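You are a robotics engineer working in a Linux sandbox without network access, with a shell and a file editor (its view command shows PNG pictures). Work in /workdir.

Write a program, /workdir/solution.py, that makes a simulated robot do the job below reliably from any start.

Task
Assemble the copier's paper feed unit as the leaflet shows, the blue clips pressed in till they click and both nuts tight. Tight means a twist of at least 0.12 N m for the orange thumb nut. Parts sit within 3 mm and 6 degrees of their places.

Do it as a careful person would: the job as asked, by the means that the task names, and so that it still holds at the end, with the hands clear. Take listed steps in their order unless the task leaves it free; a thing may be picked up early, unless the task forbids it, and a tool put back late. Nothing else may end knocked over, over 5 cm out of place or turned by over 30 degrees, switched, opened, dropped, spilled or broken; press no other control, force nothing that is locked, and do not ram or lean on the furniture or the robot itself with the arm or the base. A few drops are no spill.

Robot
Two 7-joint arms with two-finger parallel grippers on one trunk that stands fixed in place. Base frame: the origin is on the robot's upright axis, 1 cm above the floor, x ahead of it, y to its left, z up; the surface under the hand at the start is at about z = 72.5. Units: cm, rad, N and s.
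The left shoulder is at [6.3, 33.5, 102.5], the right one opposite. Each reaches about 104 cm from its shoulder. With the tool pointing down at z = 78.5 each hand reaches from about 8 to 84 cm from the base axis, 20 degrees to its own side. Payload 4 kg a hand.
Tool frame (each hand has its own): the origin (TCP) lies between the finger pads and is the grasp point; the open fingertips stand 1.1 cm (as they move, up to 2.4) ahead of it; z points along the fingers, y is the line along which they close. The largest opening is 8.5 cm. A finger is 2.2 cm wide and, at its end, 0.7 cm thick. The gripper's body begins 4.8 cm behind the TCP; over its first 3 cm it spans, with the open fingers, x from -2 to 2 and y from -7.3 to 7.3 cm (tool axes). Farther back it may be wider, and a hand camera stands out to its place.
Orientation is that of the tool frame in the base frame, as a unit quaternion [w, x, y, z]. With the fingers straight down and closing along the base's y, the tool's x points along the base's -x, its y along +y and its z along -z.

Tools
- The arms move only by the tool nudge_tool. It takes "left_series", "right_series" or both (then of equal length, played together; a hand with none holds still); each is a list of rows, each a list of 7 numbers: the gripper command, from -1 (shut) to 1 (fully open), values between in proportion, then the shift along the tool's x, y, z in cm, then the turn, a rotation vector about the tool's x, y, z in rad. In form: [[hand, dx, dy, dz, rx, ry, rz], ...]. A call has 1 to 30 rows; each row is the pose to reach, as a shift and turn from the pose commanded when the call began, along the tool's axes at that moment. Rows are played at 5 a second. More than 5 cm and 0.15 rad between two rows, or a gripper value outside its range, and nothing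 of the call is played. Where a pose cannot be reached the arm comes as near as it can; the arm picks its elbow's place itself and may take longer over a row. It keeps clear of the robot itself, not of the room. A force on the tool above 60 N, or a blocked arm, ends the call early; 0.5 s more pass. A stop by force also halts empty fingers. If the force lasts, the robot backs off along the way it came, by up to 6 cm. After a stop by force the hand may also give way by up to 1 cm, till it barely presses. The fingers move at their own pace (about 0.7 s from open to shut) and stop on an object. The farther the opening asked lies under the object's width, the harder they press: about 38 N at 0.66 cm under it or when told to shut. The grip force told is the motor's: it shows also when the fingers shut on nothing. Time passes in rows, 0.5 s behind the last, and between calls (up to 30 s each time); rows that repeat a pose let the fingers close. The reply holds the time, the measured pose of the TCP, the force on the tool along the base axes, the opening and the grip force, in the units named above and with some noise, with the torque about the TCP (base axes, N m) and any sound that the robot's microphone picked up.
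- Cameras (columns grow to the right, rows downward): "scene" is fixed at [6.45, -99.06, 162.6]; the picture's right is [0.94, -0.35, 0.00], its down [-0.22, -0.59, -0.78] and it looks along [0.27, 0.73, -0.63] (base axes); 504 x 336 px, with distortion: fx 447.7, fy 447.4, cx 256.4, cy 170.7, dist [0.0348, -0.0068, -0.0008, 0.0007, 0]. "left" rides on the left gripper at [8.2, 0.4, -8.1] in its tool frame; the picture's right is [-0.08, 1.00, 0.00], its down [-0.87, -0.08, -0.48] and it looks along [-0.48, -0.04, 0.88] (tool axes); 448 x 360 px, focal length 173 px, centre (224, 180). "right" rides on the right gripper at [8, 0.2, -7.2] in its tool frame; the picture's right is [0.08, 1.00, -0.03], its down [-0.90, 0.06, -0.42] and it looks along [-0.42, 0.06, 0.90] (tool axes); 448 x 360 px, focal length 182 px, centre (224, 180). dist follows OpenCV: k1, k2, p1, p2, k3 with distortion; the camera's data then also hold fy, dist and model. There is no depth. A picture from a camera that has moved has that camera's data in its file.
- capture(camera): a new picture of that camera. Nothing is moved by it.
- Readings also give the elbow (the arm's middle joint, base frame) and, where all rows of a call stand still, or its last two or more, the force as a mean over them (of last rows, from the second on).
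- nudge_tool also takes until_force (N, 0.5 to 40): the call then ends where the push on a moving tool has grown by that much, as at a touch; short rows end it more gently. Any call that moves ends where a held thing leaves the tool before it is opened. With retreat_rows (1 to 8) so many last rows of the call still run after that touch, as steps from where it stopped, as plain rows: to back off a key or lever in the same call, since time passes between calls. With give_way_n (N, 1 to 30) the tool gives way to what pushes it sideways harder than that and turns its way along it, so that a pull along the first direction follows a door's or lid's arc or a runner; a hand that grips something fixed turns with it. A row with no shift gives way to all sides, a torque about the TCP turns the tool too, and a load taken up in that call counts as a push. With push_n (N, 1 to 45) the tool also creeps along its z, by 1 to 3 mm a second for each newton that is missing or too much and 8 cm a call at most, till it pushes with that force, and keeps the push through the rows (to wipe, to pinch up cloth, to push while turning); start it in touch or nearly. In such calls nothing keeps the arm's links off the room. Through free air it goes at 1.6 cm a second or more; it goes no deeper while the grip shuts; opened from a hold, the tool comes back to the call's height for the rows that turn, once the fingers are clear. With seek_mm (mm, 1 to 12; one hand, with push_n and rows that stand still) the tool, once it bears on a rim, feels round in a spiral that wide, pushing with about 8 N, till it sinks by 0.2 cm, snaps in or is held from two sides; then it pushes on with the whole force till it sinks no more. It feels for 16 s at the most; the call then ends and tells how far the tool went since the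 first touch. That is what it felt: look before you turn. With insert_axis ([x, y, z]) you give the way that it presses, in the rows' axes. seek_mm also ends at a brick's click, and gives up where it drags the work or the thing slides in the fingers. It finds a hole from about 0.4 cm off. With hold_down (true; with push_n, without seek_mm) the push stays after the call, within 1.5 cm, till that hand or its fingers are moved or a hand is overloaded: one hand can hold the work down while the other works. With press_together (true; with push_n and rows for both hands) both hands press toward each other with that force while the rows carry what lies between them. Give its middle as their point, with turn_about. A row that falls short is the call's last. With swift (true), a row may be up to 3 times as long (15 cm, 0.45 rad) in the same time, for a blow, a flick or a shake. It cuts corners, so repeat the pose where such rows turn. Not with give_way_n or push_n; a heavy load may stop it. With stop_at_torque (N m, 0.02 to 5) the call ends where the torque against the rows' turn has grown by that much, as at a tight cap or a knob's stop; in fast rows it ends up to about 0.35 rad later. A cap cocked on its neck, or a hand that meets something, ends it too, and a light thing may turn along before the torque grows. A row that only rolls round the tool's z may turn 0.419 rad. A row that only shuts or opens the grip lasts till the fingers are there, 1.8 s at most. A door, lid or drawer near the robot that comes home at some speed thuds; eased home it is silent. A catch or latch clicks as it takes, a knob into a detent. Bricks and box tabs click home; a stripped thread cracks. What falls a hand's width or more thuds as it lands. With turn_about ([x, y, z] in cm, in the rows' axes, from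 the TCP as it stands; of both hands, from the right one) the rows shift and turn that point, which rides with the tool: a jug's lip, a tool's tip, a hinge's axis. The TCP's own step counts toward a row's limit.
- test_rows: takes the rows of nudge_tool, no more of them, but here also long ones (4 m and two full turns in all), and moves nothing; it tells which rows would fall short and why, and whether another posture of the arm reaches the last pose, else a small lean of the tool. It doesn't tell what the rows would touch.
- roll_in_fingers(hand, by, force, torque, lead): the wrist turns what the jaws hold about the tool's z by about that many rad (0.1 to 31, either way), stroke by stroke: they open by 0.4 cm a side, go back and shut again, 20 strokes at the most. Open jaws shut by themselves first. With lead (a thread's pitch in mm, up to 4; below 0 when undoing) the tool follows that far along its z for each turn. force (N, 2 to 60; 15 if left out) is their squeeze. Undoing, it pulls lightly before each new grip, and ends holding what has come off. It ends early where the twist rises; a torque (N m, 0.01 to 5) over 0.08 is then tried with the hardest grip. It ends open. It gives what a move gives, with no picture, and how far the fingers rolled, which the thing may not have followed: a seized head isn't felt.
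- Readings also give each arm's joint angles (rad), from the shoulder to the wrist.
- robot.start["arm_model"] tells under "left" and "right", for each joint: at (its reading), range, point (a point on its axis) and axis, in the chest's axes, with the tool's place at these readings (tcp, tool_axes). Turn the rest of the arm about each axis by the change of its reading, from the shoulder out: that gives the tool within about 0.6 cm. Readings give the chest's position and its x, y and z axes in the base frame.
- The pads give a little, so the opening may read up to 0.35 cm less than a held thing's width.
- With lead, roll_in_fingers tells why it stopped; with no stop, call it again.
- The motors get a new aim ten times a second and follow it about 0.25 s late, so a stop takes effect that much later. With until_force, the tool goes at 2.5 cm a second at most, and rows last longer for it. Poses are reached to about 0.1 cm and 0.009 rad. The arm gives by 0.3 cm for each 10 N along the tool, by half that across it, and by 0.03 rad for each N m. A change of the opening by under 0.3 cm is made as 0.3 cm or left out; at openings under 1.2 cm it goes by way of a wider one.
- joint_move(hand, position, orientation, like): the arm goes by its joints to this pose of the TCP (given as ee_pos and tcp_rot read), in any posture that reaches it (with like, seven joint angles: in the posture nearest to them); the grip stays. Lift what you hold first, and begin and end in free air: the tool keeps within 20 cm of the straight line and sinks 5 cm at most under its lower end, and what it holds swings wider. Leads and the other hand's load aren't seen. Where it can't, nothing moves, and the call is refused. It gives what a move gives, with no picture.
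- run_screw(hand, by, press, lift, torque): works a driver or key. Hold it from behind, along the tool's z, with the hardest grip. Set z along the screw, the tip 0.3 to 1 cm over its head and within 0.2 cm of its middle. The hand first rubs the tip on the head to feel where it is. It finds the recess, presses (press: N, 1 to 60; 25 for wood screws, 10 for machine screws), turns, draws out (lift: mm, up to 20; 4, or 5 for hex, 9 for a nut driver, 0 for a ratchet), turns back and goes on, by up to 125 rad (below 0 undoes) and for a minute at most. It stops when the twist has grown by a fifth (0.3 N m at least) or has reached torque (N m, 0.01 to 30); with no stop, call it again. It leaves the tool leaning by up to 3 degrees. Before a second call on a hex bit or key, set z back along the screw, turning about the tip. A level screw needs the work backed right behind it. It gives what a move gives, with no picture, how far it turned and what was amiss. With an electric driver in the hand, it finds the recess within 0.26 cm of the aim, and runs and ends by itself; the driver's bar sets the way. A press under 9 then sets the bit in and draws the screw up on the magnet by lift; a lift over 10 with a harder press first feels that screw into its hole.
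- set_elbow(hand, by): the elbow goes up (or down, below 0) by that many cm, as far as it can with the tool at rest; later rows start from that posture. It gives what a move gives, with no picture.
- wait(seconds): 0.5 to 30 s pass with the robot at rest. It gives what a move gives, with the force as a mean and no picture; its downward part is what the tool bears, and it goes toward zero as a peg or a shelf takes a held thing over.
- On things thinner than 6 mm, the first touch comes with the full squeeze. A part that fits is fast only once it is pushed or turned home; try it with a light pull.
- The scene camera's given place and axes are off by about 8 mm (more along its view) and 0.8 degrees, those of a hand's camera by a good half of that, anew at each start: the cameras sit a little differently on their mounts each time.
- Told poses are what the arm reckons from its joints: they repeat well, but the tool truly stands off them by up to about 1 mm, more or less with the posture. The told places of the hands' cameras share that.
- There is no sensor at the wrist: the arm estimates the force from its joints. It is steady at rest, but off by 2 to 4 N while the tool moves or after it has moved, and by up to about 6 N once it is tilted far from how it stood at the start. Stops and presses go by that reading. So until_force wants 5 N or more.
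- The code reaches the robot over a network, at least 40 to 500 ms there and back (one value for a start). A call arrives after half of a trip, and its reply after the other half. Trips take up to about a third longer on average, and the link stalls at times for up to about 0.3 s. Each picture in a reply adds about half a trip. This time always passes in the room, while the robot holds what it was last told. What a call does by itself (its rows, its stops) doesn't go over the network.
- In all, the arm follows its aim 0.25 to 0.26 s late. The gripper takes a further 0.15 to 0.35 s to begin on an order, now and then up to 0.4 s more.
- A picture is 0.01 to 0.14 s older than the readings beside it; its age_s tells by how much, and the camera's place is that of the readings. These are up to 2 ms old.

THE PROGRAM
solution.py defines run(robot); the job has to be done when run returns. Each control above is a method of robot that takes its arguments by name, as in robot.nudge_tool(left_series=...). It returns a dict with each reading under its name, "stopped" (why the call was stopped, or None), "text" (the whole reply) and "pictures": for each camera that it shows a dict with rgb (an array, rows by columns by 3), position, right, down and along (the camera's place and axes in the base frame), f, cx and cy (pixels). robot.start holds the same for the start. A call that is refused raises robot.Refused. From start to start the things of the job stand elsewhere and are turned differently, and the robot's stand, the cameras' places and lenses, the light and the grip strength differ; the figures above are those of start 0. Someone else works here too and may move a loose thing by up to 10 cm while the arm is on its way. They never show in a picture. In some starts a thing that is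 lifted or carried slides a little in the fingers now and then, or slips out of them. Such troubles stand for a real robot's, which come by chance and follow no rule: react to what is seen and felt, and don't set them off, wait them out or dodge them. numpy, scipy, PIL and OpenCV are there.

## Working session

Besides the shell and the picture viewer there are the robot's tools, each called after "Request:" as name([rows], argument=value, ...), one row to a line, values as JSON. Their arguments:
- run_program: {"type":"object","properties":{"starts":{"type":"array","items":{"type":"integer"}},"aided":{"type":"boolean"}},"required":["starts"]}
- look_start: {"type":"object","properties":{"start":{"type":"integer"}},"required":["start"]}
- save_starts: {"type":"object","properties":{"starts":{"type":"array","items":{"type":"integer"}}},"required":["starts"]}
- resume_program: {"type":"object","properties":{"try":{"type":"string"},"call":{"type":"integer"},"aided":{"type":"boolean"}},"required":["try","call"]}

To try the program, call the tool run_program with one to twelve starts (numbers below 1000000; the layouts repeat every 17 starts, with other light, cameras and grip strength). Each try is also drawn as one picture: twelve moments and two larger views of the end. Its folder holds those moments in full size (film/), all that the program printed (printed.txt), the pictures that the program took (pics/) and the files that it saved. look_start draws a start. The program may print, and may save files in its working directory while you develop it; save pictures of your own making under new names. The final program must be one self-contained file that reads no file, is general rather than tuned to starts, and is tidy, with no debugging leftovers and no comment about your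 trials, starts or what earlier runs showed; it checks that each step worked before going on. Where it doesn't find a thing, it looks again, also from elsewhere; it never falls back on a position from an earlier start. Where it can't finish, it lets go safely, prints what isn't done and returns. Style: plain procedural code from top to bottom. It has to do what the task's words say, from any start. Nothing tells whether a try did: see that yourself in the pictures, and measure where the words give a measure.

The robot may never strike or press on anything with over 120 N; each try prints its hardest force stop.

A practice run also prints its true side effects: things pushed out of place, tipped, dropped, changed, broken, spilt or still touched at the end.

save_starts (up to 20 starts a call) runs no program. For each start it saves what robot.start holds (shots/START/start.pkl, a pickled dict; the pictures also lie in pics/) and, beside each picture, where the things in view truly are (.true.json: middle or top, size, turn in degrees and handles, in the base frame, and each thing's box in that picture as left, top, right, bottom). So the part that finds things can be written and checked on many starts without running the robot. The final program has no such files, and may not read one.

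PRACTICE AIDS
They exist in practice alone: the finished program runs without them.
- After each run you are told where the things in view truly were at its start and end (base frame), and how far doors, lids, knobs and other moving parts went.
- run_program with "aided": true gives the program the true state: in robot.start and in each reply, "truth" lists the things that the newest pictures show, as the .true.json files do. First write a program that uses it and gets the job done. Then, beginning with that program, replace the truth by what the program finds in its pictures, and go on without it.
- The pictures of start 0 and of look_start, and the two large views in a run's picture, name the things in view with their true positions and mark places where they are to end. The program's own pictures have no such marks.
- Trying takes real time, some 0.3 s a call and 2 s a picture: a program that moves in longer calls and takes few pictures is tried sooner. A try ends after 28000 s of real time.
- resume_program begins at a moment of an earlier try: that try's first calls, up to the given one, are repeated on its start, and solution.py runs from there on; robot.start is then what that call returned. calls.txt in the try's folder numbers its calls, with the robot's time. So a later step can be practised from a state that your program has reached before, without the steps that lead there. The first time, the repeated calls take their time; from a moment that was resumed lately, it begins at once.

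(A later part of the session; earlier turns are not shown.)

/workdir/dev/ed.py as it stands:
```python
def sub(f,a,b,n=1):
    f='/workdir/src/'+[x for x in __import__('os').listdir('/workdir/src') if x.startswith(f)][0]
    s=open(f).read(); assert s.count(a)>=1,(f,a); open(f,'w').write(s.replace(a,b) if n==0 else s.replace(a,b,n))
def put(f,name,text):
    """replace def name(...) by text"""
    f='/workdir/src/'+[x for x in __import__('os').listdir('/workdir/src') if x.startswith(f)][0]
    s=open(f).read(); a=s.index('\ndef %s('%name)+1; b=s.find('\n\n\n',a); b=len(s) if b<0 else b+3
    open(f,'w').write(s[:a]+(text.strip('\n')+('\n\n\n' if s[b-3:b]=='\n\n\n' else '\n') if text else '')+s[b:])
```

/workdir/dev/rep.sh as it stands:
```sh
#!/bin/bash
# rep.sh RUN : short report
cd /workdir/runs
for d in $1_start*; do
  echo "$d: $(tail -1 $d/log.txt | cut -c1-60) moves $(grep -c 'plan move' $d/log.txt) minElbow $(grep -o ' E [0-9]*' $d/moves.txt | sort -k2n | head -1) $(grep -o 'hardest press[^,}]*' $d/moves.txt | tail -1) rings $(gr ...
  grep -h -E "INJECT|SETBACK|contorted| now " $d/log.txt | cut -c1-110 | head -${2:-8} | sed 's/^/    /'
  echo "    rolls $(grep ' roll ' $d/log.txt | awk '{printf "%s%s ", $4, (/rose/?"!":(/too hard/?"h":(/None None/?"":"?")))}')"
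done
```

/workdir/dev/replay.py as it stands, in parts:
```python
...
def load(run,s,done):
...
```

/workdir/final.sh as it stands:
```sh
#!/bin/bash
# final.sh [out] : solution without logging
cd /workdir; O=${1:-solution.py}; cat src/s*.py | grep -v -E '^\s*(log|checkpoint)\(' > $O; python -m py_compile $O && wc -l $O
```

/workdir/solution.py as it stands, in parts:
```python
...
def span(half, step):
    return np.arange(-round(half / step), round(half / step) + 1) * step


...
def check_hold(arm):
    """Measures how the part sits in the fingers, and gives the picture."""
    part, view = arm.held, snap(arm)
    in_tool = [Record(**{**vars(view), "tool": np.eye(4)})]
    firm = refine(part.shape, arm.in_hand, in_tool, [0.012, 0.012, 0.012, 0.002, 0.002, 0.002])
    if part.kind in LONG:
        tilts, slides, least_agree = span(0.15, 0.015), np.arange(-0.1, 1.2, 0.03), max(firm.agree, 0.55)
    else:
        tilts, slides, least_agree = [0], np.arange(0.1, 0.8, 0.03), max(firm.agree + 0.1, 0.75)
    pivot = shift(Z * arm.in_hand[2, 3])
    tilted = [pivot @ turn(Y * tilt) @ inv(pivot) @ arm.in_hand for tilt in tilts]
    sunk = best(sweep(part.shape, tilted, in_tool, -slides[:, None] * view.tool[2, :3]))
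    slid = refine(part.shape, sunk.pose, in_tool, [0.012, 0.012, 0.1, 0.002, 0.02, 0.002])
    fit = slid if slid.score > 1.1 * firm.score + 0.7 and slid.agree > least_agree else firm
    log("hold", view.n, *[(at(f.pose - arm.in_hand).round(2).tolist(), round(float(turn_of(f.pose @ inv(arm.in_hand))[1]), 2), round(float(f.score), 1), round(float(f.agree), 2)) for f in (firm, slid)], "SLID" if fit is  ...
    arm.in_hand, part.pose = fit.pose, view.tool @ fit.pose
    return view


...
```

Request:
run_program(starts=[437,438,439,440,441,442,443,444], aided=true)

```text
start 437: the program ran to its end; ended at 1311 s after 621 calls; force stops 0; side effects: none; picture: runs/039_start437/film.png
truly, at the start (base frame, cm): pad spring middle [42.0, -0.9, 74.8], turned 180.0 degrees; cork separation pad middle [43.2, -4.9, 75.2], turned -93.0 degrees; white bearing middle [38.0, 12.8, 75.1], turned 171.0 degrees; white bearing middle [44.0, 12.2, 75.1], turned 172.0 degrees; white bearing middle [35.7, -31.1, 75.1], turned -15.0 degrees; white bearing middle [63.9, -4.1, 75.1], turned 105.0 degrees; green pick roller shaft middle [64.1, 23.4, 76.9], turned -93.0 degrees; black transport roller shaft middle [61.8, -28.2, 76.9], turned -93.0 degrees; paper guide middle [56.9, 21.9, 75.6], turned -93.0 degrees; blue bearing clip middle [39.9, 16.7, 74.9], turned -7.0 degrees; blue bearing clip middle [42.0, 26.4, 74.9], turned -172.0 degrees; blue bearing clip middle [34.2, -14.7, 74.3], turned -2.0 degrees; blue bearing clip middle [38.2, -20.8, 74.9], turned 127.0 degrees; orange thumb nut middle [39.7, -12.4, 74.9], turned -141.0 degrees; orange thumb nut middle [66.3, -9.1, 74.9], turned 155.0 degrees; feed unit frame middle [53.9, -1.6, 77.4],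 turned -93.0 degrees
truly, at the end (base frame, cm): white bearing middle [52.0, 7.6, 77.4], turned -92.0 degrees; green pick roller shaft middle [51.7, -2.0, 77.8], turned -92.0 degrees; black transport roller shaft middle [56.3, -2.2, 77.8], turned -92.0 degrees; paper guide middle [54.0, -1.6, 80.0], turned -92.0 degrees; blue bearing clip middle [52.0, 7.6, 79.2], turned 88.0 degrees; blue bearing clip middle [51.3, -10.7, 79.2], turned -93.0 degrees; blue bearing clip middle [55.9, -10.9, 79.2], turned 87.0 degrees; orange thumb nut middle [53.7, -8.2, 80.5], turned 71.0 degrees; orange thumb nut middle [54.2, 4.9, 80.5], turned 4.0 degrees
The feed unit is assembled.

start 438: the program ran to its end; ended at 1357 s after 775 calls; force stops 0; side effects: none; picture: runs/039_start438/film.png
truly, at the start (base frame, cm): pad spring middle [60.3, 6.2, 75.2], turned -45.0 degrees; cork separation pad middle [57.1, -3.8, 75.7], turned -96.0 degrees; white bearing middle [55.0, 18.9, 75.5], turned -65.0 degrees; white bearing middle [56.2, 11.6, 75.5], turned -169.0 degrees; white bearing middle [74.8, -9.7, 75.5], turned 20.0 degrees; white bearing middle [67.8, -34.6, 75.5], turned 120.0 degrees; green pick roller shaft middle [79.1, 22.1, 77.3], turned 84.0 degrees; black transport roller shaft middle [73.5, -27.4, 77.3], turned -96.0 degrees; paper guide middle [72.0, 21.1, 76.1], turned -96.0 degrees; blue bearing clip middle [55.7, 30.0, 75.3], turned 177.0 degrees; blue bearing clip middle [82.1, -0.3, 75.3], turned -172.0 degrees; blue bearing clip middle [68.6, -25.5, 75.3], turned -28.0 degrees; blue bearing clip middle [60.1, -25.5, 75.6], turned 2.0 degrees; orange thumb nut middle [49.5, -12.9, 75.4], turned 172.0 degrees; orange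 thumb nut middle [59.9, -15.0, 75.4], turned 93.0 degrees; feed unit frame middle [67.6, -1.3, 77.8], turned -96.0 degrees
truly, at the end (base frame, cm): cork separation pad middle [65.5, -0.9, 76.6], turned -97.0 degrees; white bearing middle [70.9, 7.3, 77.7], turned -96.0 degrees; white bearing middle [66.4, 7.8, 77.7], turned -96.0 degrees; white bearing middle [68.9, -10.2, 77.7], turned 83.0 degrees; green pick roller shaft middle [65.4, -1.4, 78.2], turned -96.0 degrees; black transport roller shaft middle [69.9, -1.9, 78.2], turned -96.0 degrees; paper guide middle [67.7, -1.2, 80.2], turned -97.0 degrees; blue bearing clip middle [70.9, 7.3, 79.5], turned -97.0 degrees; blue bearing clip middle [66.4, 7.8, 79.5], turned 84.0 degrees; blue bearing clip middle [64.4, -9.7, 79.5], turned 83.0 degrees; blue bearing clip middle [68.9, -10.2, 79.5], turned -97.0 degrees; orange thumb nut middle [68.4, 5.1, 80.7], turned 21.0 degrees; orange thumb nut middle [66.9, -7.5, 80.7], turned -13.0 degrees
truly, parts that move: blue mailer left front ear turns from 90 (shut) to 0 (open) degrees: -0 at the start, -0 to -0 on the way, -0 at the end
Setback: the green shaft slipped.
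Setback: the fingers met something beside the clip.
Setback: the clip slipped.
Setback: the nut slipped.
Setback: the nut is not where it was.
The feed unit is assembled.

start 439: the program ran to its end; ended at 1318 s after 709 calls; force stops 0; side effects: none; picture: runs/039_start439/film.png
truly, at the start (base frame, cm): pad spring middle [36.7, 17.6, 75.2], turned 119.0 degrees; cork separation pad middle [36.0, 3.6, 75.7], turned -87.0 degrees; white bearing middle [56.6, 16.2, 75.5], turned 89.0 degrees; white bearing middle [59.5, 18.6, 75.5], turned 84.0 degrees; white bearing middle [30.9, -6.1, 75.5], turned -64.0 degrees; white bearing middle [31.3, 5.2, 75.5], turned 60.0 degrees; green pick roller shaft middle [54.6, 34.5, 77.3], turned -87.0 degrees; black transport roller shaft middle [57.2, -18.2, 77.3], turned -87.0 degrees; paper guide middle [47.3, 32.3, 76.1], turned -87.0 degrees; blue bearing clip middle [27.8, 32.2, 75.3], turned 84.0 degrees; blue bearing clip middle [26.2, 14.7, 74.9], turned -130.0 degrees; blue bearing clip middle [55.8, 4.6, 75.3], turned 34.0 degrees; blue bearing clip middle [30.9, -2.5, 75.3], turned 130.0 degrees; orange thumb nut middle [30.4, -13.3, 75.3], turned -67.0 degrees; orange thumb nut middle [45.4, -9.5, 75.3], turned -32.0 degrees; feed unit frame middle [46.6, 8.1, 77.9], turned -87.0 degrees
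truly, at the end (base frame, cm): white bearing middle [49.5, -1.1, 77.8], turned 93.0 degrees; white bearing middle [43.7, 17.3, 77.8], turned 93.0 degrees; green pick roller shaft middle [44.3, 7.5, 78.3], turned -87.0 degrees; black transport roller shaft middle [48.9, 7.8, 78.3], turned -87.0 degrees; paper guide middle [46.6, 8.1, 80.5], turned -87.0 degrees; blue bearing clip middle [49.4, -1.1, 79.7], turned 93.0 degrees; blue bearing clip middle [48.4, 17.6, 79.7], turned 93.0 degrees; blue bearing clip middle [43.7, 17.3, 79.7], turned -87.0 degrees; orange thumb nut middle [46.9, 1.4, 81.0], turned 74.0 degrees; orange thumb nut middle [46.2, 14.8, 81.0], turned 95.0 degrees
Setback: the fingers missed the spring.
Setback: the fingers missed the clip.
The feed unit is assembled.

start 440: the program ran to its end; ended at 1344 s after 657 calls; force stops 0; side effects: none; picture: runs/039_start440/film.png
truly, at the start (base frame, cm): pad spring middle [38.9, -5.7, 75.1], turned -167.0 degrees; cork separation pad middle [34.5, 1.4, 75.6], turned -83.0 degrees; white bearing middle [28.0, 26.9, 75.4], turned 116.0 degrees; white bearing middle [28.6, 21.1, 75.4], turned -66.0 degrees; white bearing middle [60.2, -9.9, 75.4], turned -89.0 degrees; white bearing middle [27.4, 11.0, 75.4], turned 106.0 degrees; green pick roller shaft middle [50.9, 33.1, 77.2], turned 97.0 degrees; black transport roller shaft middle [56.9, -18.8, 77.2], turned -83.0 degrees; paper guide middle [45.2, 29.8, 76.0], turned -91.0 degrees; blue bearing clip middle [22.8, 17.3, 74.6], turned 168.0 degrees; blue bearing clip middle [52.7, 18.7, 75.2], turned -178.0 degrees; blue bearing clip middle [55.1, 3.0, 75.2], turned -37.0 degrees; orange thumb nut middle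 [30.6, -3.9, 75.2], turned -168.0 degrees; orange thumb nut middle [46.1, -10.9, 75.2], turned 38.0 degrees; feed unit frame middle [44.7, 6.6, 77.8], turned -83.0 degrees; feed unit job board middle [43.3, 6.4, 75.7], turned -83.0 degrees
truly, at the end (base frame, cm): cork separation pad middle [42.4, 6.3, 76.5], turned -84.0 degrees; white bearing middle [43.4, -2.9, 77.7], turned 96.0 degrees; white bearing middle [46.0, 16.1, 77.7], turned -84.0 degrees; white bearing middle [48.0, -2.4, 77.7], turned -84.0 degrees; white bearing middle [41.4, 15.5, 77.7], turned 96.0 degrees; green pick roller shaft middle [42.4, 5.8, 78.2], turned -84.0 degrees; black transport roller shaft middle [47.1, 6.4, 78.2], turned -84.0 degrees; paper guide middle [44.7, 6.6, 80.3], turned -84.0 degrees; blue bearing clip middle [43.4, -2.9, 79.6], turned 97.0 degrees; blue bearing clip middle [48.1, -2.4, 79.6], turned -84.0 degrees; blue bearing clip middle [41.4, 15.5, 79.6], turned -83.0 degrees; blue bearing clip middle [46.0, 16.0, 79.6], turned 96.0 degrees; orange thumb nut middle [45.5, 0.0, 80.9], turned 91.0 degrees; orange thumb nut middle [44.0, 13.2, 80.9], turned -55.0 degrees
The feed unit is assembled.

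start 441: the program ran to its end; ended at 1266 s after 694 calls; force stops 0; side effects: none; picture: runs/039_start441/film.png
truly, at the start (base frame, cm): pad spring middle [32.8, 5.9, 73.8], turned -116.0 degrees; cork separation pad middle [33.2, -4.9, 74.3], turned -94.0 degrees; white bearing middle [33.4, 27.1, 74.1], turned 71.0 degrees; white bearing middle [37.0, 15.8, 74.1], turned -125.0 degrees; white bearing middle [26.9, -0.6, 74.1], turned 58.0 degrees; white bearing middle [34.6, -14.3, 74.1], turned -164.0 degrees; green pick roller shaft middle [55.2, 23.3, 75.9], turned -94.0 degrees; black transport roller shaft middle [51.5, -29.0, 75.9], turned -94.0 degrees; paper guide middle [48.8, 21.6, 74.7], turned -103.0 degrees; blue bearing clip middle [59.4, 21.1, 73.9], turned -152.0 degrees; blue bearing clip middle [27.8, 6.7, 73.9], turned -108.0 degrees; blue bearing clip middle [55.0, 2.8, 73.9], turned -107.0 degrees; blue bearing clip middle [27.2, -22.0, 73.9], turned 152.0 degrees; orange thumb nut middle [40.4, -21.0, 73.9], turned -140.0 degrees; feed unit leaflet middle [71.1, -3.7, 85.9], turned -94.0 degrees; feed unit frame middle [44.2, -1.8, 76.5], turned -94.0 degrees
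truly, at the end (base frame, cm): cork separation pad middle [41.8, -1.6, 75.2], turned -95.0 degrees; white bearing middle [47.2, 7.3, 76.4], turned 86.0 degrees; white bearing middle [42.6, 7.6, 76.4], turned -94.0 degrees; white bearing middle [41.2, -10.9, 76.4], turned 86.0 degrees; white bearing middle [45.9, -11.3, 76.4], turned 86.0 degrees; green pick roller shaft middle [41.9, -2.1, 76.9], turned -94.0 degrees; black transport roller shaft middle [46.5, -2.4, 76.9], turned -94.0 degrees; paper guide middle [44.3, -1.9, 79.1], turned -94.0 degrees; blue bearing clip middle [47.2, 7.3, 78.3], turned 85.0 degrees; blue bearing clip middle [42.5, 7.6, 78.3], turned 85.0 degrees; blue bearing clip middle [45.9, -11.2, 78.3], turned -95.0 degrees; blue bearing clip middle [41.2, -10.9, 78.3], turned -94.0 degrees; orange thumb nut middle [43.7, -8.4, 79.6], turned 95.0 degrees; orange thumb nut middle [44.7, 4.8, 79.6], turned -29.0 degrees
Setback: the clip slipped.
Setback: the clip slipped.
The feed unit is assembled.

start 442: the program ran to its end; ended at 1240 s after 619 calls; force stops 0; side effects: none; picture: runs/039_start442/film.png
truly, at the start (base frame, cm): pad spring middle [42.1, 3.9, 73.7], turned 156.0 degrees; cork separation pad middle [41.3, -5.4, 74.2], turned -84.0 degrees; white bearing middle [34.9, -2.3, 74.0], turned 171.0 degrees; white bearing middle [46.3, 20.3, 74.0], turned -160.0 degrees; white bearing middle [37.6, -9.5, 74.0], turned -149.0 degrees; white bearing middle [38.2, -32.0, 74.0], turned -6.0 degrees; green pick roller shaft middle [57.8, 26.0, 75.8], turned -84.0 degrees; black transport roller shaft middle [63.5, -25.7, 75.8], turned -84.0 degrees; paper guide middle [51.1, 25.0, 74.6], turned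 -91.0 degrees; blue bearing clip middle [32.9, 12.4, 73.8], turned 41.0 degrees; blue bearing clip middle [33.2, 28.7, 73.8], turned -97.0 degrees; blue bearing clip middle [38.3, 4.0, 73.8], turned 144.0 degrees; blue bearing clip middle [42.2, -34.8, 73.8], turned -105.0 degrees; orange thumb nut middle [58.5, 5.8, 73.8], turned 35.0 degrees; orange thumb nut middle [40.0, -20.9, 73.8], turned -166.0 degrees; feed unit frame middle [51.5, -0.4, 76.4], turned -84.0 degrees
truly, at the end (base frame, cm): cork separation pad middle [49.2, -0.6, 75.1], turned -83.0 degrees; white bearing middle [52.8, 9.0, 76.3], turned -84.0 degrees; white bearing middle [54.9, -9.3, 76.3], turned -84.0 degrees; white bearing middle [50.2, -9.8, 76.3], turned -84.0 degrees; green pick roller shaft middle [49.3, -1.1, 76.8], turned -83.0 degrees; black transport roller shaft middle [53.9, -0.6, 76.8], turned -84.0 degrees; paper guide middle [51.5, -0.4, 78.9], turned -84.0 degrees; blue bearing clip middle [54.9, -9.3, 78.2], turned 96.0 degrees; blue bearing clip middle [50.2, -9.8, 78.2], turned 96.0 degrees; blue bearing clip middle [52.9, 9.0, 78.2], turned 96.0 degrees; blue bearing clip middle [48.2, 8.5, 78.2], turned -84.0 degrees; orange thumb nut middle [50.8, 6.2, 79.5], turned -77.0 degrees; orange thumb nut middle [52.3, -6.9, 79.5], turned 73.0 degrees
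The feed unit is assembled.

start 443: the program ran to its end; ended at 1234 s after 639 calls; force stops 0; side effects: none; picture: runs/039_start443/film.png
truly, at the start (base frame, cm): pad spring middle [36.5, -17.2, 74.8], turned 130.0 degrees; cork separation pad middle [35.3, -12.2, 75.2], turned -88.0 degrees; white bearing middle [32.6, -19.0, 75.1], turned -55.0 degrees; white bearing middle [56.7, 1.0, 75.1], turned -129.0 degrees; white bearing middle [28.9, -4.4, 75.1], turned 69.0 degrees; white bearing middle [57.2, -13.5, 75.1], turned -85.0 degrees; green pick roller shaft middle [53.8, 17.4, 76.9], turned 92.0 degrees; black transport roller shaft middle [55.6, -33.8, 76.9], turned -88.0 degrees; paper guide middle [47.9, 14.2, 75.6], turned 83.0 degrees; blue bearing clip middle [26.5, -17.5, 74.3], turned -9.0 degrees; blue bearing clip middle [26.3, 21.7, 74.7], turned 165.0 degrees; blue bearing clip middle [33.5, -38.7, 74.9], turned -52.0 degrees; blue bearing clip middle [30.7, -28.9, 74.9], turned 19.0 degrees; orange thumb nut middle [27.1, -11.9, 74.3], turned -64.0 degrees; orange thumb nut middle [50.7, -36.7, 74.9], turned -13.0 degrees; feed unit leaflet middle [73.3, -5.3, 86.9], turned -89.0 degrees
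truly, at the end (base frame, cm): cork separation pad middle [43.4, -8.3, 76.2], turned -88.0 degrees; white bearing middle [43.0, 0.8, 77.3], turned 93.0 degrees; green pick roller shaft middle [43.4, -8.8, 77.8], turned -87.0 degrees; black transport roller shaft middle [48.0, -8.5, 77.8], turned -87.0 degrees; paper guide middle [45.7, -8.2, 79.9], turned 92.0 degrees; blue bearing clip middle [43.0, 0.8, 79.2], turned 93.0 degrees; blue bearing clip middle [43.8, -17.4, 79.2], turned 92.0 degrees; blue bearing clip middle [48.4, -17.2, 79.2], turned 93.0 degrees; blue bearing clip middle [47.6, 0.9, 79.2], turned -87.0 degrees; orange thumb nut middle [46.0, -14.7, 80.4], turned -64.0 degrees; orange thumb nut middle [45.4, -1.7, 80.4], turned -18.0 degrees
The feed unit is assembled.

start 444: the program ran to its end; ended at 1325 s after 658 calls; force stops 0; side effects: none; picture: runs/039_start444/film.png
truly, at the start (base frame, cm): pad spring middle [39.8, -10.5, 74.3], turned 87.0 degrees; cork separation pad middle [39.2, -4.2, 74.8], turned -90.0 degrees; white bearing middle [62.8, 8.3, 74.6], turned -97.0 degrees; white bearing middle [30.9, 13.5, 74.4], turned 46.0 degrees; white bearing middle [35.6, -29.5, 74.6], turned -58.0 degrees; white bearing middle [40.2, -17.6, 74.6], turned -128.0 degrees; green pick roller shaft middle [59.1, 25.9, 76.5], turned 90.0 degrees; black transport roller shaft middle [59.6, -27.0, 76.5], turned -90.0 degrees; paper guide middle [51.1, 26.2, 75.2], turned 109.0 degrees; blue bearing clip middle [45.6, 15.9, 74.4], turned -143.0 degrees; blue bearing clip middle [36.3, 26.1, 74.4], turned -43.0 degrees; blue bearing clip middle [31.7, 10.7, 74.4], turned 78.0 degrees; blue bearing clip middle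 [32.0, -11.9, 74.4], turned -99.0 degrees; orange thumb nut middle [33.6, -14.8, 74.5], turned 77.0 degrees; orange thumb nut middle [52.0, -22.3, 74.5], turned -70.0 degrees; feed unit frame middle [50.0, -0.2, 77.1], turned -90.0 degrees
truly, at the end (base frame, cm): cork separation pad middle [47.7, -0.3, 75.8], turned -89.0 degrees; white bearing middle [47.7, 9.1, 77.0], turned -89.0 degrees; green pick roller shaft middle [47.8, -0.8, 77.5], turned -90.0 degrees; black transport roller shaft middle [52.5, -0.7, 77.5], turned -89.0 degrees; paper guide middle [50.1, -0.3, 79.7], turned 90.0 degrees; blue bearing clip middle [47.8, -9.7, 78.9], turned 90.0 degrees; blue bearing clip middle [47.6, 9.1, 78.9], turned 91.0 degrees; blue bearing clip middle [52.4, 9.1, 78.9], turned 90.0 degrees; blue bearing clip middle [52.6, -9.6, 78.9], turned 90.0 degrees; orange thumb nut middle [50.2, -7.0, 80.2], turned 63.0 degrees; orange thumb nut middle [50.0, 6.5, 80.2], turned -79.0 degrees
Setback: the fingers missed the bearing.
Setback: the black shaft slipped.
The feed unit is assembled.
```

```bash
cd /workdir; cp -r src tmp/src_039; dev/rep.sh 039 | grep -v rolls; cat > dev/lasttruth.py <<'E'
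import glob,pickle,sys,numpy as np
for d in sorted(glob.glob('/workdir/runs/%s_start*'%sys.argv[1])):
    got=set()
    for f in sorted(glob.glob(d+'/v*.pkl'))[-14:]:
        v=pickle.load(open(f,'rb')); F=np.linalg.inv(v['frame'][0])
        for t in v['truth']:
            if 'clip' in t['name']: got.add(tuple(((F@np.r_[t['centre'],1])[:3]/v['frame'][1]/[9.5,2.4,5.22]).round(1).tolist())+(int(t['tilt']),))
    print(d[-3:],sorted(got))
E
python dev/lasttruth.py 039; grep -n -B5 -A8 "met something" runs/039_start438/log.txt | cut -c1-200
```

```text
039_start437: 1311 c621 END [] moves 5 minElbow  E 109  rings 10 slid 4
039_start438: 1357 c775 END [] moves 13 minElbow  E 98  rings 4 slid 1
    330 c260 SETBACK the green shaft slipped
    452 c354 SETBACK the fingers met something beside the clip
    592 c455 SETBACK the clip slipped
    880 c654 SETBACK the nut slipped
    886 c662 SETBACK the nut is not where it was
039_start439: 1318 c709 END [] moves 8 minElbow  E 105  rings 10 slid 0
    7 c5 contorted left [ 2.154 -0.375  2.4    1.677  0.272  1.197  0.183]
    14 c6 now [-0.403  0.309 -0.007  1.658  0.009  1.175  0.398] [44.49 49.28 99.48] None
    144 c118 SETBACK the fingers missed the spring
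    430 c341 SETBACK the fingers missed the clip
039_start440: 1344 c657 END [] moves 7 minElbow  E 96  rings 7 slid 0
039_start441: 1266 c694 END [] moves 8 minElbow  E 103  rings 11 slid 1
    527 c421 SETBACK the clip slipped
    654 c513 SETBACK the clip slipped
039_start442: 1240 c619 END [] moves 5 minElbow  E 98  rings 16 slid 0
039_start443: 1234 c639 END [] moves 6 minElbow  E 113  rings 10 slid 0
039_start444: 1325 c658 END [] moves 5 minElbow  E 105  rings 5 slid 0
    254 c188 SETBACK the fingers missed the bearing
    440 c312 SETBACK the black shaft slipped
437 [(-1.0, -1.0, 1.0, 0), (-1.0, 1.0, 1.0, 0), (1.0, -1.0, 1.0, 0), (1.0, -0.9, 1.0, 0), (1.0, 1.0, 1.0, 0)]
438 [(-1.0, -1.0, 1.0, 0), (-1.0, 1.0, 1.0, 0), (1.0, -1.0, 1.0, 0), (1.0, 1.0, 1.0, 0)]
439 [(-1.0, -1.0, 1.0, 0), (-1.0, 0.9, 1.0, 0), (-1.0, 1.0, 1.0, 0), (1.0, -1.0, 1.0, 0), (1.0, 1.0, 1.0, 0)]
440 [(-1.0, -1.0, 1.0, 0), (-1.0, 1.0, 1.0, 0), (1.0, -1.0, 1.0, 0), (1.0, 0.9, 1.0, 0), (1.0, 1.0, 1.0, 0)]
441 [(-1.0, -1.0, 1.0, 0), (-1.0, 1.0, 1.0, 0), (1.0, -1.0, 1.0, 0), (1.0, 1.0, 1.0, 0)]
442 [(-1.0, -1.0, 1.0, 0), (-1.0, -0.9, 1.0, 0), (-1.0, 1.0, 1.0, 0), (-1.0, 1.1, 1.0, 0), (1.0, -1.0, 1.0, 0), (1.0, -0.9, 1.0, 0), (1.0, 1.0, 1.0, 0), (1.0, 1.1, 1.0, 0)]
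443 [(-1.0, -1.0, 1.0, 0), (-1.0, 1.0, 1.0, 0), (1.0, -1.0, 1.0, 0), (1.0, 1.0, 1.0, 0)]
444 [(-1.0, -1.0, 1.0, 0), (-1.0, -0.9, 1.0, 0), (-1.0, 1.0, 1.0, 0), (-1.0, 1.1, 1.0, 0), (1.0, -1.0, 1.0, 0), (1.0, -0.9, 1.0, 0), (1.0, 1.1, 1.0, 0)]
126-434 c341 lowered [0.648 0.141 1.225]
127-438 c343 == clip cpu 68
128-443 c349 inspect clip 92 ([17.61, -10.63, 0.62], 1, 96, 7.4, 0.66, 'T[0.1, -0.0, -0.1] t96')
129-443 c350 plan move clip right 1.63 [-0.199 -0.     2.944] [ 0.7   0.02 -0.   -1.44] [ 54.58  -12.172  77.477   0.98   -0.      0.      1.752]
130-448 c352 hover 93 [-0.009  0.134 -0.052] 0.66 0.99
131:452 c354 SETBACK the fingers met something beside the clip
132-453 c355 == clip cpu 69
133-458 c361 inspect clip 95 ([17.59, -10.65, 0.62], 1, 96, 8.2, 0.68, 'T[0.1, -0.1, -0.1] t96')
134-458 c361 stock nut [5.0, 2.6] 0
135-458 c362 plan move clip right 1.77 [0.    0.    2.142] [ 0.109  0.003 -0.    -0.229] [ 54.58  -10.071  77.534   0.109   0.     -0.     -0.402]
136-461 c364 hover 96 [ 0.019 -0.037 -0.   ] 0.82 0.73
137-467 c367 grip 1.8 1.77 28.8
138-470 c370 hold 97 ([-0.0, 0.0, 0.0], 0.0, 4.2, 0.59) ([-0.0, 0.0, 0.13], 0.01, 4.3, 0.66)  T[0.2, 0.0, -0.1] t95
139-473 c372 lowered [-0.014  0.019  0.19 ]
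```

```bash
cd /workdir && sed -n 108,127p runs/039_start438/log.txt | cut -c1-200; sed -n '/^33[0-9] /,/^355 /p' runs/039_start438/moves.txt | head -22| cut -c1-220; grep -h -B1 -A3 SLID runs/039_start437/log.txt | cut -c1-160 | grep -v frame; grep -c "plan move" runs/039_start438/log.txt; grep -E "inspect|SETB" runs/039_start438/log.txt | cut -c1-120 | sed -n 11,50p
```

```text
384 c305 plan fit right [0.924 0.    1.523] [ 0.     0.    -0.     1.373] [-0.023 -0.199  0.     0.954]
388 c307 hover 83 [0.014 0.005 0.001] 0.58 1.58
394 c310 grip 0.72 0.74 40.0
398 c313 hold 84 ([0.01, 0.0, 0.0], 0.0, 9.9, 0.81) ([0.01, 0.0, -0.0], 0.0, 10.0, 0.8)  T[0.1, 0.0, -0.1] t21
398 c313 frame [-0.065  0.041 -0.101  0.001 -0.    -0.003] [0.697]
400 c315 hold 85 ([0.0, 0.0, -0.0], 0.0, 10.5, 0.68) ([0.0, -0.0, -0.02], 0.0, 10.2, 0.7)  T[0.1, 0.1, -0.1] t21
400 c315 frame [-0.085  0.052 -0.111  0.001 -0.    -0.003] [0.658]
403 c317 lowered [0.074 0.011 0.652]
405 c318 ring 0.06 [ 0.044 -0.019  0.542] [-0.4  1.   1. ]
408 c320 lowered [ 0.094 -0.009  0.112]
412 c323 sits black shaft 86 [ 0.055 -0.009  0.072] 9.95 0.64 T[0.1, -0.0, 0.0] t27
412 c323 == clip cpu 66
417 c329 inspect clip 88 ([24.03, 3.58, 0.62], 1, 96, 6.9, 0.77, 'T[0.1, 0.0, -0.1] t96')
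417 c330 plan move clip right 2.77 [0.22  0.    2.047] [ 0.    -0.     0.    -0.634] [ 54.67  -17.679  77.452   0.      0.     -0.     -1.886]
420 c332 hover 89 [ 0.041 -0.028 -0.   ] 0.78 1.05
426 c335 grip 2.76 2.77 32.4
430 c338 hold 90 ([0.0, 0.0, 0.0], 0.0, 8.8, 0.73) ([-0.01, -0.0, 0.03], 0.01, 8.6, 0.72)  T[0.1, 0.0, -0.2] t95
433 c340 lowered [0.588 0.151 1.285]
434 c341 lowered [0.648 0.141 1.225]
438 c343 == clip cpu 68
331 420.4 r nudge 4  [23.91  3.43  7.71] F [1.0, 0.7, 1.6] w 8.52 0.1 q [0.2, 1.0, 0.2, 1.1, -0.2, 1.1, -0.5] E 127 
333 422.3 r nudge 3  [24.04  3.5   5.03] F [0.8, -1.5, -0.4] w 3.76 0.2 q [0.2, 1.0, 0.2, 1.1, -0.2, 1.1, -0.5] E 125 
334 424.6 r nudge 5 {'until_force': 8} [23.96  3.5   2.48] F [-0.4, -0.8, 0.8] w 3.76 0.0 q [0.2, 1.0, 0.2, 1.1, -0.2, 1.0, -0.5] E 124 
335 426.0 r nudge 2  [23.96  3.48  2.47] F [-0.4, -0.8, 1.1] w 2.76 32.4 q [0.2, 1.0, 0.2, 1.1, -0.2, 1.0, -0.5] E 124 
336 427.4 r nudge 4 {'until_force': 9} [23.96  3.51  4.05] F [0.1, 0.0, -0.2] w 2.76 32.3 q [0.2, 1.0, 0.2, 1.1, -0.2, 1.1, -0.5] E 125 
337 430.0 r nudge 10  [ 17.79 -10.98   3.92] F [0.8, -1.5, 2.1] w 2.76 33.4 q [0.6, 0.8, 0.5, 1.6, -0.5, 0.8, -1.5] E 131 
339 431.2 r nudge 2  [ 17.58 -10.55   3.59] F [1.2, 0.9, 8.0] w 2.76 32.6 q [0.6, 0.8, 0.5, 1.6, -0.5, 0.8, -1.5] E 131 
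340 432.7 r nudge 12 {'until_force': 6} [ 17.54 -10.37   3.56] F [0.6, 0.0, 1.9] w 2.76 32.7 q [0.6, 0.8, 0.5, 1.6, -0.5, 0.8, -1.5] E 131 {'stopped': 'touch'}
341 434.4 r nudge 12 {'until_force': 6} [ 17.54 -10.31   3.5 ] F [1.0, -0.2, 0.2] w 2.76 32.2 q [0.6, 0.8, 0.5, 1.6, -0.5, 0.8, -1.5] E 131 {'stopped': 'touch'}
342 436.0 r nudge 2  [ 17.48 -10.4    3.49] F [0.3, 0.9, 1.3] w 3.36 0.0 q [0.6, 0.8, 0.5, 1.6, -0.5, 0.8, -1.5] E 131 
343 437.7 r nudge 5  [ 17.48 -10.49   8.48] F [0.4, -0.8, 0.4] w 3.36 0.0 q [0.6, 0.7, 0.5, 1.6, -0.4, 0.9, -1.5] E 133 
345 440.9 r nudge 12  [ 22.07 -12.5    7.97] F [0.4, 0.1, 0.3] w 8.48 0.0 q [0.3, 0.6, 0.1, 1.7, -0.1, 0.8, -0.2] E 136 
348 442.8 r nudge 2  [ 13.58 -13.52   7.94] F [-1.9, 1.0, 1.2] w 8.48 0.1 q [0.5, 0.7, 0.1, 1.6, -0.1, 0.8, -0.3] E 135 
351 447.8 r nudge 13  [22.78 -9.82  6.56] F [2.1, 0.3, 1.4] w 8.48 0.1 q [-0.2, 0.9, 0.0, 1.6, -0.8, 1.0, -0.7] E 130 
353 450.1 r nudge 3  [ 21.04 -10.06   4.47] F [0.0, -0.8, 3.9] w 2.6 0.0 q [-0.2, 0.9, 0.0, 1.7, -0.9, 1.0, -0.7] E 129 
354 451.8 r nudge 5 {'until_force': 8} [ 20.13 -10.08   3.53] F [2.5, -1.9, 3.7] w 2.6 0.1 q [-0.1, 0.9, -0.0, 1.7, -0.9, 0.9, -0.7] E 128 {'stopped': 'touch'}
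355 453.2 r nudge 4  [22.18 -9.92  5.77] F [0.9, -0.9, 1.5] w 2.6 0.0 q [-0.2, 0.9, 0.0, 1.6, -0.9, 1.0, -0.7] E 130 
278 c216 grip 1.44 1.46 32.5
283 c219 hold 62 ([-0.01, 0.0, -0.01], 0.0, 1.8, 0.51) ([-0.01, 0.0, -0.15], 0.01, 3.7, 0.77) SLID T[-0.0, -0.0, -0.0] t0
284 c221 hold 63 ([-0.0, 0.0, -0.0], -0.0, 3.8, 0.74) ([-0.0, 0.0, -0.0], 0.0, 3.8, 0.75)  T[-0.1, -0.0, -0.1] t1
--
378 c285 grip 0.76 0.77 41.2
383 c288 hold 80 ([0.01, 0.0, -0.02], 0.0, 12.0, 0.74) ([0.02, 0.0, -0.09], 0.01, 14.9, 0.85) SLID T[0.0, 0.0, 0.0] t10
384 c290 hold 81 ([0.01, -0.0, -0.01], 0.0, 12.7, 0.79) ([0.01, -0.0, -0.0], -0.0, 12.6, 0.78)  T[0.1, 0.1, -0.0] t10
--
409 c308 grip 1.72 1.7 34.2
415 c311 hold 86 ([-0.02, -0.0, -0.02], 0.0, 5.2, 0.38) ([-0.23, -0.0, 0.13], 0.0, 7.4, 0.88) SLID T[0.1, 0.2, 0.4] t2
419 c313 lowered [ 0.028  0.036 -0.11 ]
423 c315 == clip cpu 67
430 c321 inspect clip 88 ([-18.18, -13.92, 0.93], 0, 0, 8.6, 0.71, 'T[0.0, 0.0, 0.1] t0')
--
737 c525 grip 0.4 0.37 37.4
741 c528 hold 126 ([0.0, 0.01, -0.0], -0.0, 5.9, 0.61) ([0.0, 0.02, -0.26], 0.02, 7.6, 0.63) SLID T[0.1, 0.2, -0.2] t0
742 c530 hold 127 ([0.0, -0.01, 0.01], -0.0, 8.7, 0.61) ([-0.01, -0.01, -0.13], -0.08, 9.0, 0.56)  T[0.1, 0.2, -0.1] t1
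13
384 c304 inspect black shaft 82 ([24.88, 8.72, 2.57], 0, 0, 9.1, 0.55, 'T[0.1, 0.0, -0.1] t9')
417 c329 inspect clip 88 ([24.03, 3.58, 0.62], 1, 96, 6.9, 0.77, 'T[0.1, 0.0, -0.1] t96')
443 c349 inspect clip 92 ([17.61, -10.63, 0.62], 1, 96, 7.4, 0.66, 'T[0.1, -0.0, -0.1] t96')
452 c354 SETBACK the fingers met something beside the clip
458 c361 inspect clip 95 ([17.59, -10.65, 0.62], 1, 96, 8.2, 0.68, 'T[0.1, -0.1, -0.1] t96')
479 c380 inspect clip 99 ([9.94, -12.04, 0.62], 1, 96, 7.5, 0.69, 'T[0.2, -0.0, -0.1] t96')
509 c400 inspect clip 103 ([10.04, -12.04, 0.89], 0, 0, 7.3, 0.64, 'T[0.1, -0.0, -0.1] t0')
549 c427 inspect clip 108 ([-2.49, 14.06, 0.62], 1, 96, 6.3, 0.59, 'T[0.1, -0.0, -0.1] t96')
576 c447 inspect clip 112 ([10.02, -12.02, 0.62], 1, 96, 7.0, 0.63, 'T[0.0, -0.0, -0.1] t96')
592 c455 SETBACK the clip slipped
600 c463 inspect clip 115 ([24.93, -4.81, 0.89], 0, 0, 7.5, 0.69, 'T[0.1, -0.0, -0.1] t0')
636 c489 inspect clip 120 ([6.18, -11.25, 0.62], 1, 96, 7.4, 0.63, 'T[0.1, 0.0, -0.1] t96')
670 c509 inspect clip 124 ([-9.06, -13.95, 0.62], 1, 96, 8.7, 0.7, 'T[0.0, 0.1, -0.1] t96')
701 c529 inspect clip 128 ([-8.86, -13.99, 0.89], 0, 0, 9.0, 0.76, 'T[-0.0, -0.0, -0.1] t0')
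734 c555 inspect clip 133 ([-29.74, -15.34, 0.62], 1, 96, 9.7, 0.79, 'T[-0.0, -0.0, -0.1] t96')
776 c578 inspect clip 137 ([-9.0, -13.89, 0.89], 0, 0, 8.9, 0.75, 'T[-0.0, 0.0, -0.1] t0')
811 c604 inspect guide 142 ([-22.76, 1.9, 1.28], 0, 0, 38.5, 0.87, 'T[0.0, -0.0, 0.0] t0')
842 c627 inspect nut 148 ([18.98, -12.81, 0.91], 1, 90, 4.5, 0.68, 'T[0.0, -0.0, -0.2] t90')
867 c646 inspect nut 152 ([9.87, -12.04, 0.91], 1, 90, 4.7, 0.68, 'T[0.0, -0.1, -0.2] t90')
880 c654 SETBACK the nut slipped
886 c662 inspect nut 155 ([12.41, -17.67, 0.38], 1, 70, -3.0, 0.1, 'T[3.9, 2.2, 0.3] t90')
886 c662 SETBACK the nut is not where it was
898 c681 inspect nut 161 ([14.55, -6.14, 0.7], 0, 0, 2.1, 0.49, 'T[0.0, 0.0, -0.1] t0')
1100 c719 inspect nut 170 ([9.77, -14.06, 0.91], 1, 90, 5.5, 0.82, 'T[0.0, -0.0, -0.2] t90')
1138 c741 inspect nut 174 ([9.94, -14.08, 0.7], 0, 0, 3.9, 0.62, 'T[0.1, -0.1, -0.1] t0')
```

```bash
cd /workdir/dev && cat > e_.py <<'E'
from ed import *
sub('s6','''        tilts, slides, least_agree = span(0.15, 0.015), np.arange(-0.1, 1.2, 0.03), max(firm.agree, 0.55)
    else:
        tilts, slides, least_agree = [0], np.arange(0.1, 0.8, 0.03), max(firm.agree + 0.1, 0.75)
''','''        tilts, slides, least_agree = span(0.15, 0.015), np.arange(-0.1, 1.2, 0.03), 0.55
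    else:
        tilts, slides, least_agree = [0], np.arange(0.1, 0.8, 0.03), 0.75
    least_agree = max(least_agree, firm.agree + (0 if "shaft" in part.kind else 0.1))
''')
E
python e_.py; cd ..; ./final.sh; awk 'length>120' solution.py; md5sum solution.py; cp solution.py tmp/solution_040.py; cp -r src tmp/src_040; python -m pyflakes solution.py 2>&1 | head; grep -n -E "truth|open\(|pickle|log\(" solution.py | grep -v np.log
```

```text
1723 solution.py
0c2c969d7efae4755467b5d23c2f1dc9  solution.py
python3.13: No module named pyflakes
```

Request:
run_program(starts=[500,501,502,503,504,505,506,507])

```text
start 500: the simulator could not run this start; take another

start 501: the simulator could not run this start; take another

start 502: the simulator could not run this start; take another

start 503: the simulator could not run this start; take another

start 504: the simulator could not run this start; take another

start 505: the simulator could not run this start; take another

start 506: the simulator could not run this start; take another

start 507: the simulator could not run this start; take another
```

```bash
cd /workdir; df -h . /tmp | cat; du -sh runs shots tmp 2>/dev/null; free -m; ps aux --sort=-rss | head -6 | cut -c1-160; ls -la runs | tail -5
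```

```text
Filesystem      Size  Used Avail Use% Mounted on
/dev/vda        252G   21G   61G  25% /
/dev/vda        252G   21G   61G  25% /
19G	runs
83M	shots
8.1M	tmp
               total        used        free      shared  buff/cache   available
Mem:            3983         430        3465          13         375        3553
Swap:              0           0           0
USER       PID %CPU %MEM    VSZ   RSS TTY      STAT START   TIME COMMAND
root         1  0.5  0.3  67148 14056 ?        S<Ll Jan04   7:36 /process_api --firecracker-init --addr 0.0.0.0:2024 --max-ws-buffer-size 32768 --block-local-co
agent      450  0.0  0.1   6216  5244 ?        Ss   Jan04   0:01 bash /dev/fd/3
agent    16476  0.0  0.1   7112  4204 ?        R    21:25   0:00 ps aux --sort=-rss
agent    16468  0.0  0.0   6216  3480 ?        S    21:25   0:00 bash /dev/fd/3
drwxr-xr-x   4 agent agent  4096 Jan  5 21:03 040_start503
drwxr-xr-x   4 agent agent  4096 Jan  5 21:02 040_start504
drwxr-xr-x   4 agent agent  4096 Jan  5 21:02 040_start505
drwxr-xr-x   4 agent agent  4096 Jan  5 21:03 040_start506
drwxr-xr-x   4 agent agent  4096 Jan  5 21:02 040_start507
```

```bash
cd /workdir; for d in runs/040_start50*; do echo $d $(ls $d | tr '\n' ' ') pics $(ls $d/pics | wc -l) last $(ls -lt --time-style=full-iso $d/pics | sed -n 2p | awk '{print $7,$9}'); cat $d/printed.txt 2>/dev/null; tail -1 $d/calls.txt 2>/dev/null | cut -c1-100; done; dmesg 2>/dev/null | tail -5
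```

```text
runs/040_start500 pics printed.txt solution.py pics 320 last 00:00:00.000000000 000_left.json
Setback: the fingers missed the clip.
runs/040_start501 pics printed.txt solution.py pics 314 last 00:00:00.000000000 000_left.json
runs/040_start502 pics printed.txt solution.py pics 306 last 00:00:00.000000000 000_left.json
Setback: the fingers missed the clip.
Setback: the nut is not where it was.
runs/040_start503 pics printed.txt solution.py pics 298 last 00:00:00.000000000 000_left.json
runs/040_start504 pics printed.txt solution.py pics 346 last 00:00:00.000000000 000_left.json
Setback: the bearing is not where it was.
runs/040_start505 pics printed.txt solution.py pics 300 last 00:00:00.000000000 000_left.json
Setback: the clip slipped.
runs/040_start506 pics printed.txt solution.py pics 320 last 00:00:00.000000000 000_left.json
Setback: the clip is not where it was.
runs/040_start507 pics printed.txt solution.py pics 298 last 00:00:00.000000000 000_left.json
The feed unit is assembled.
```

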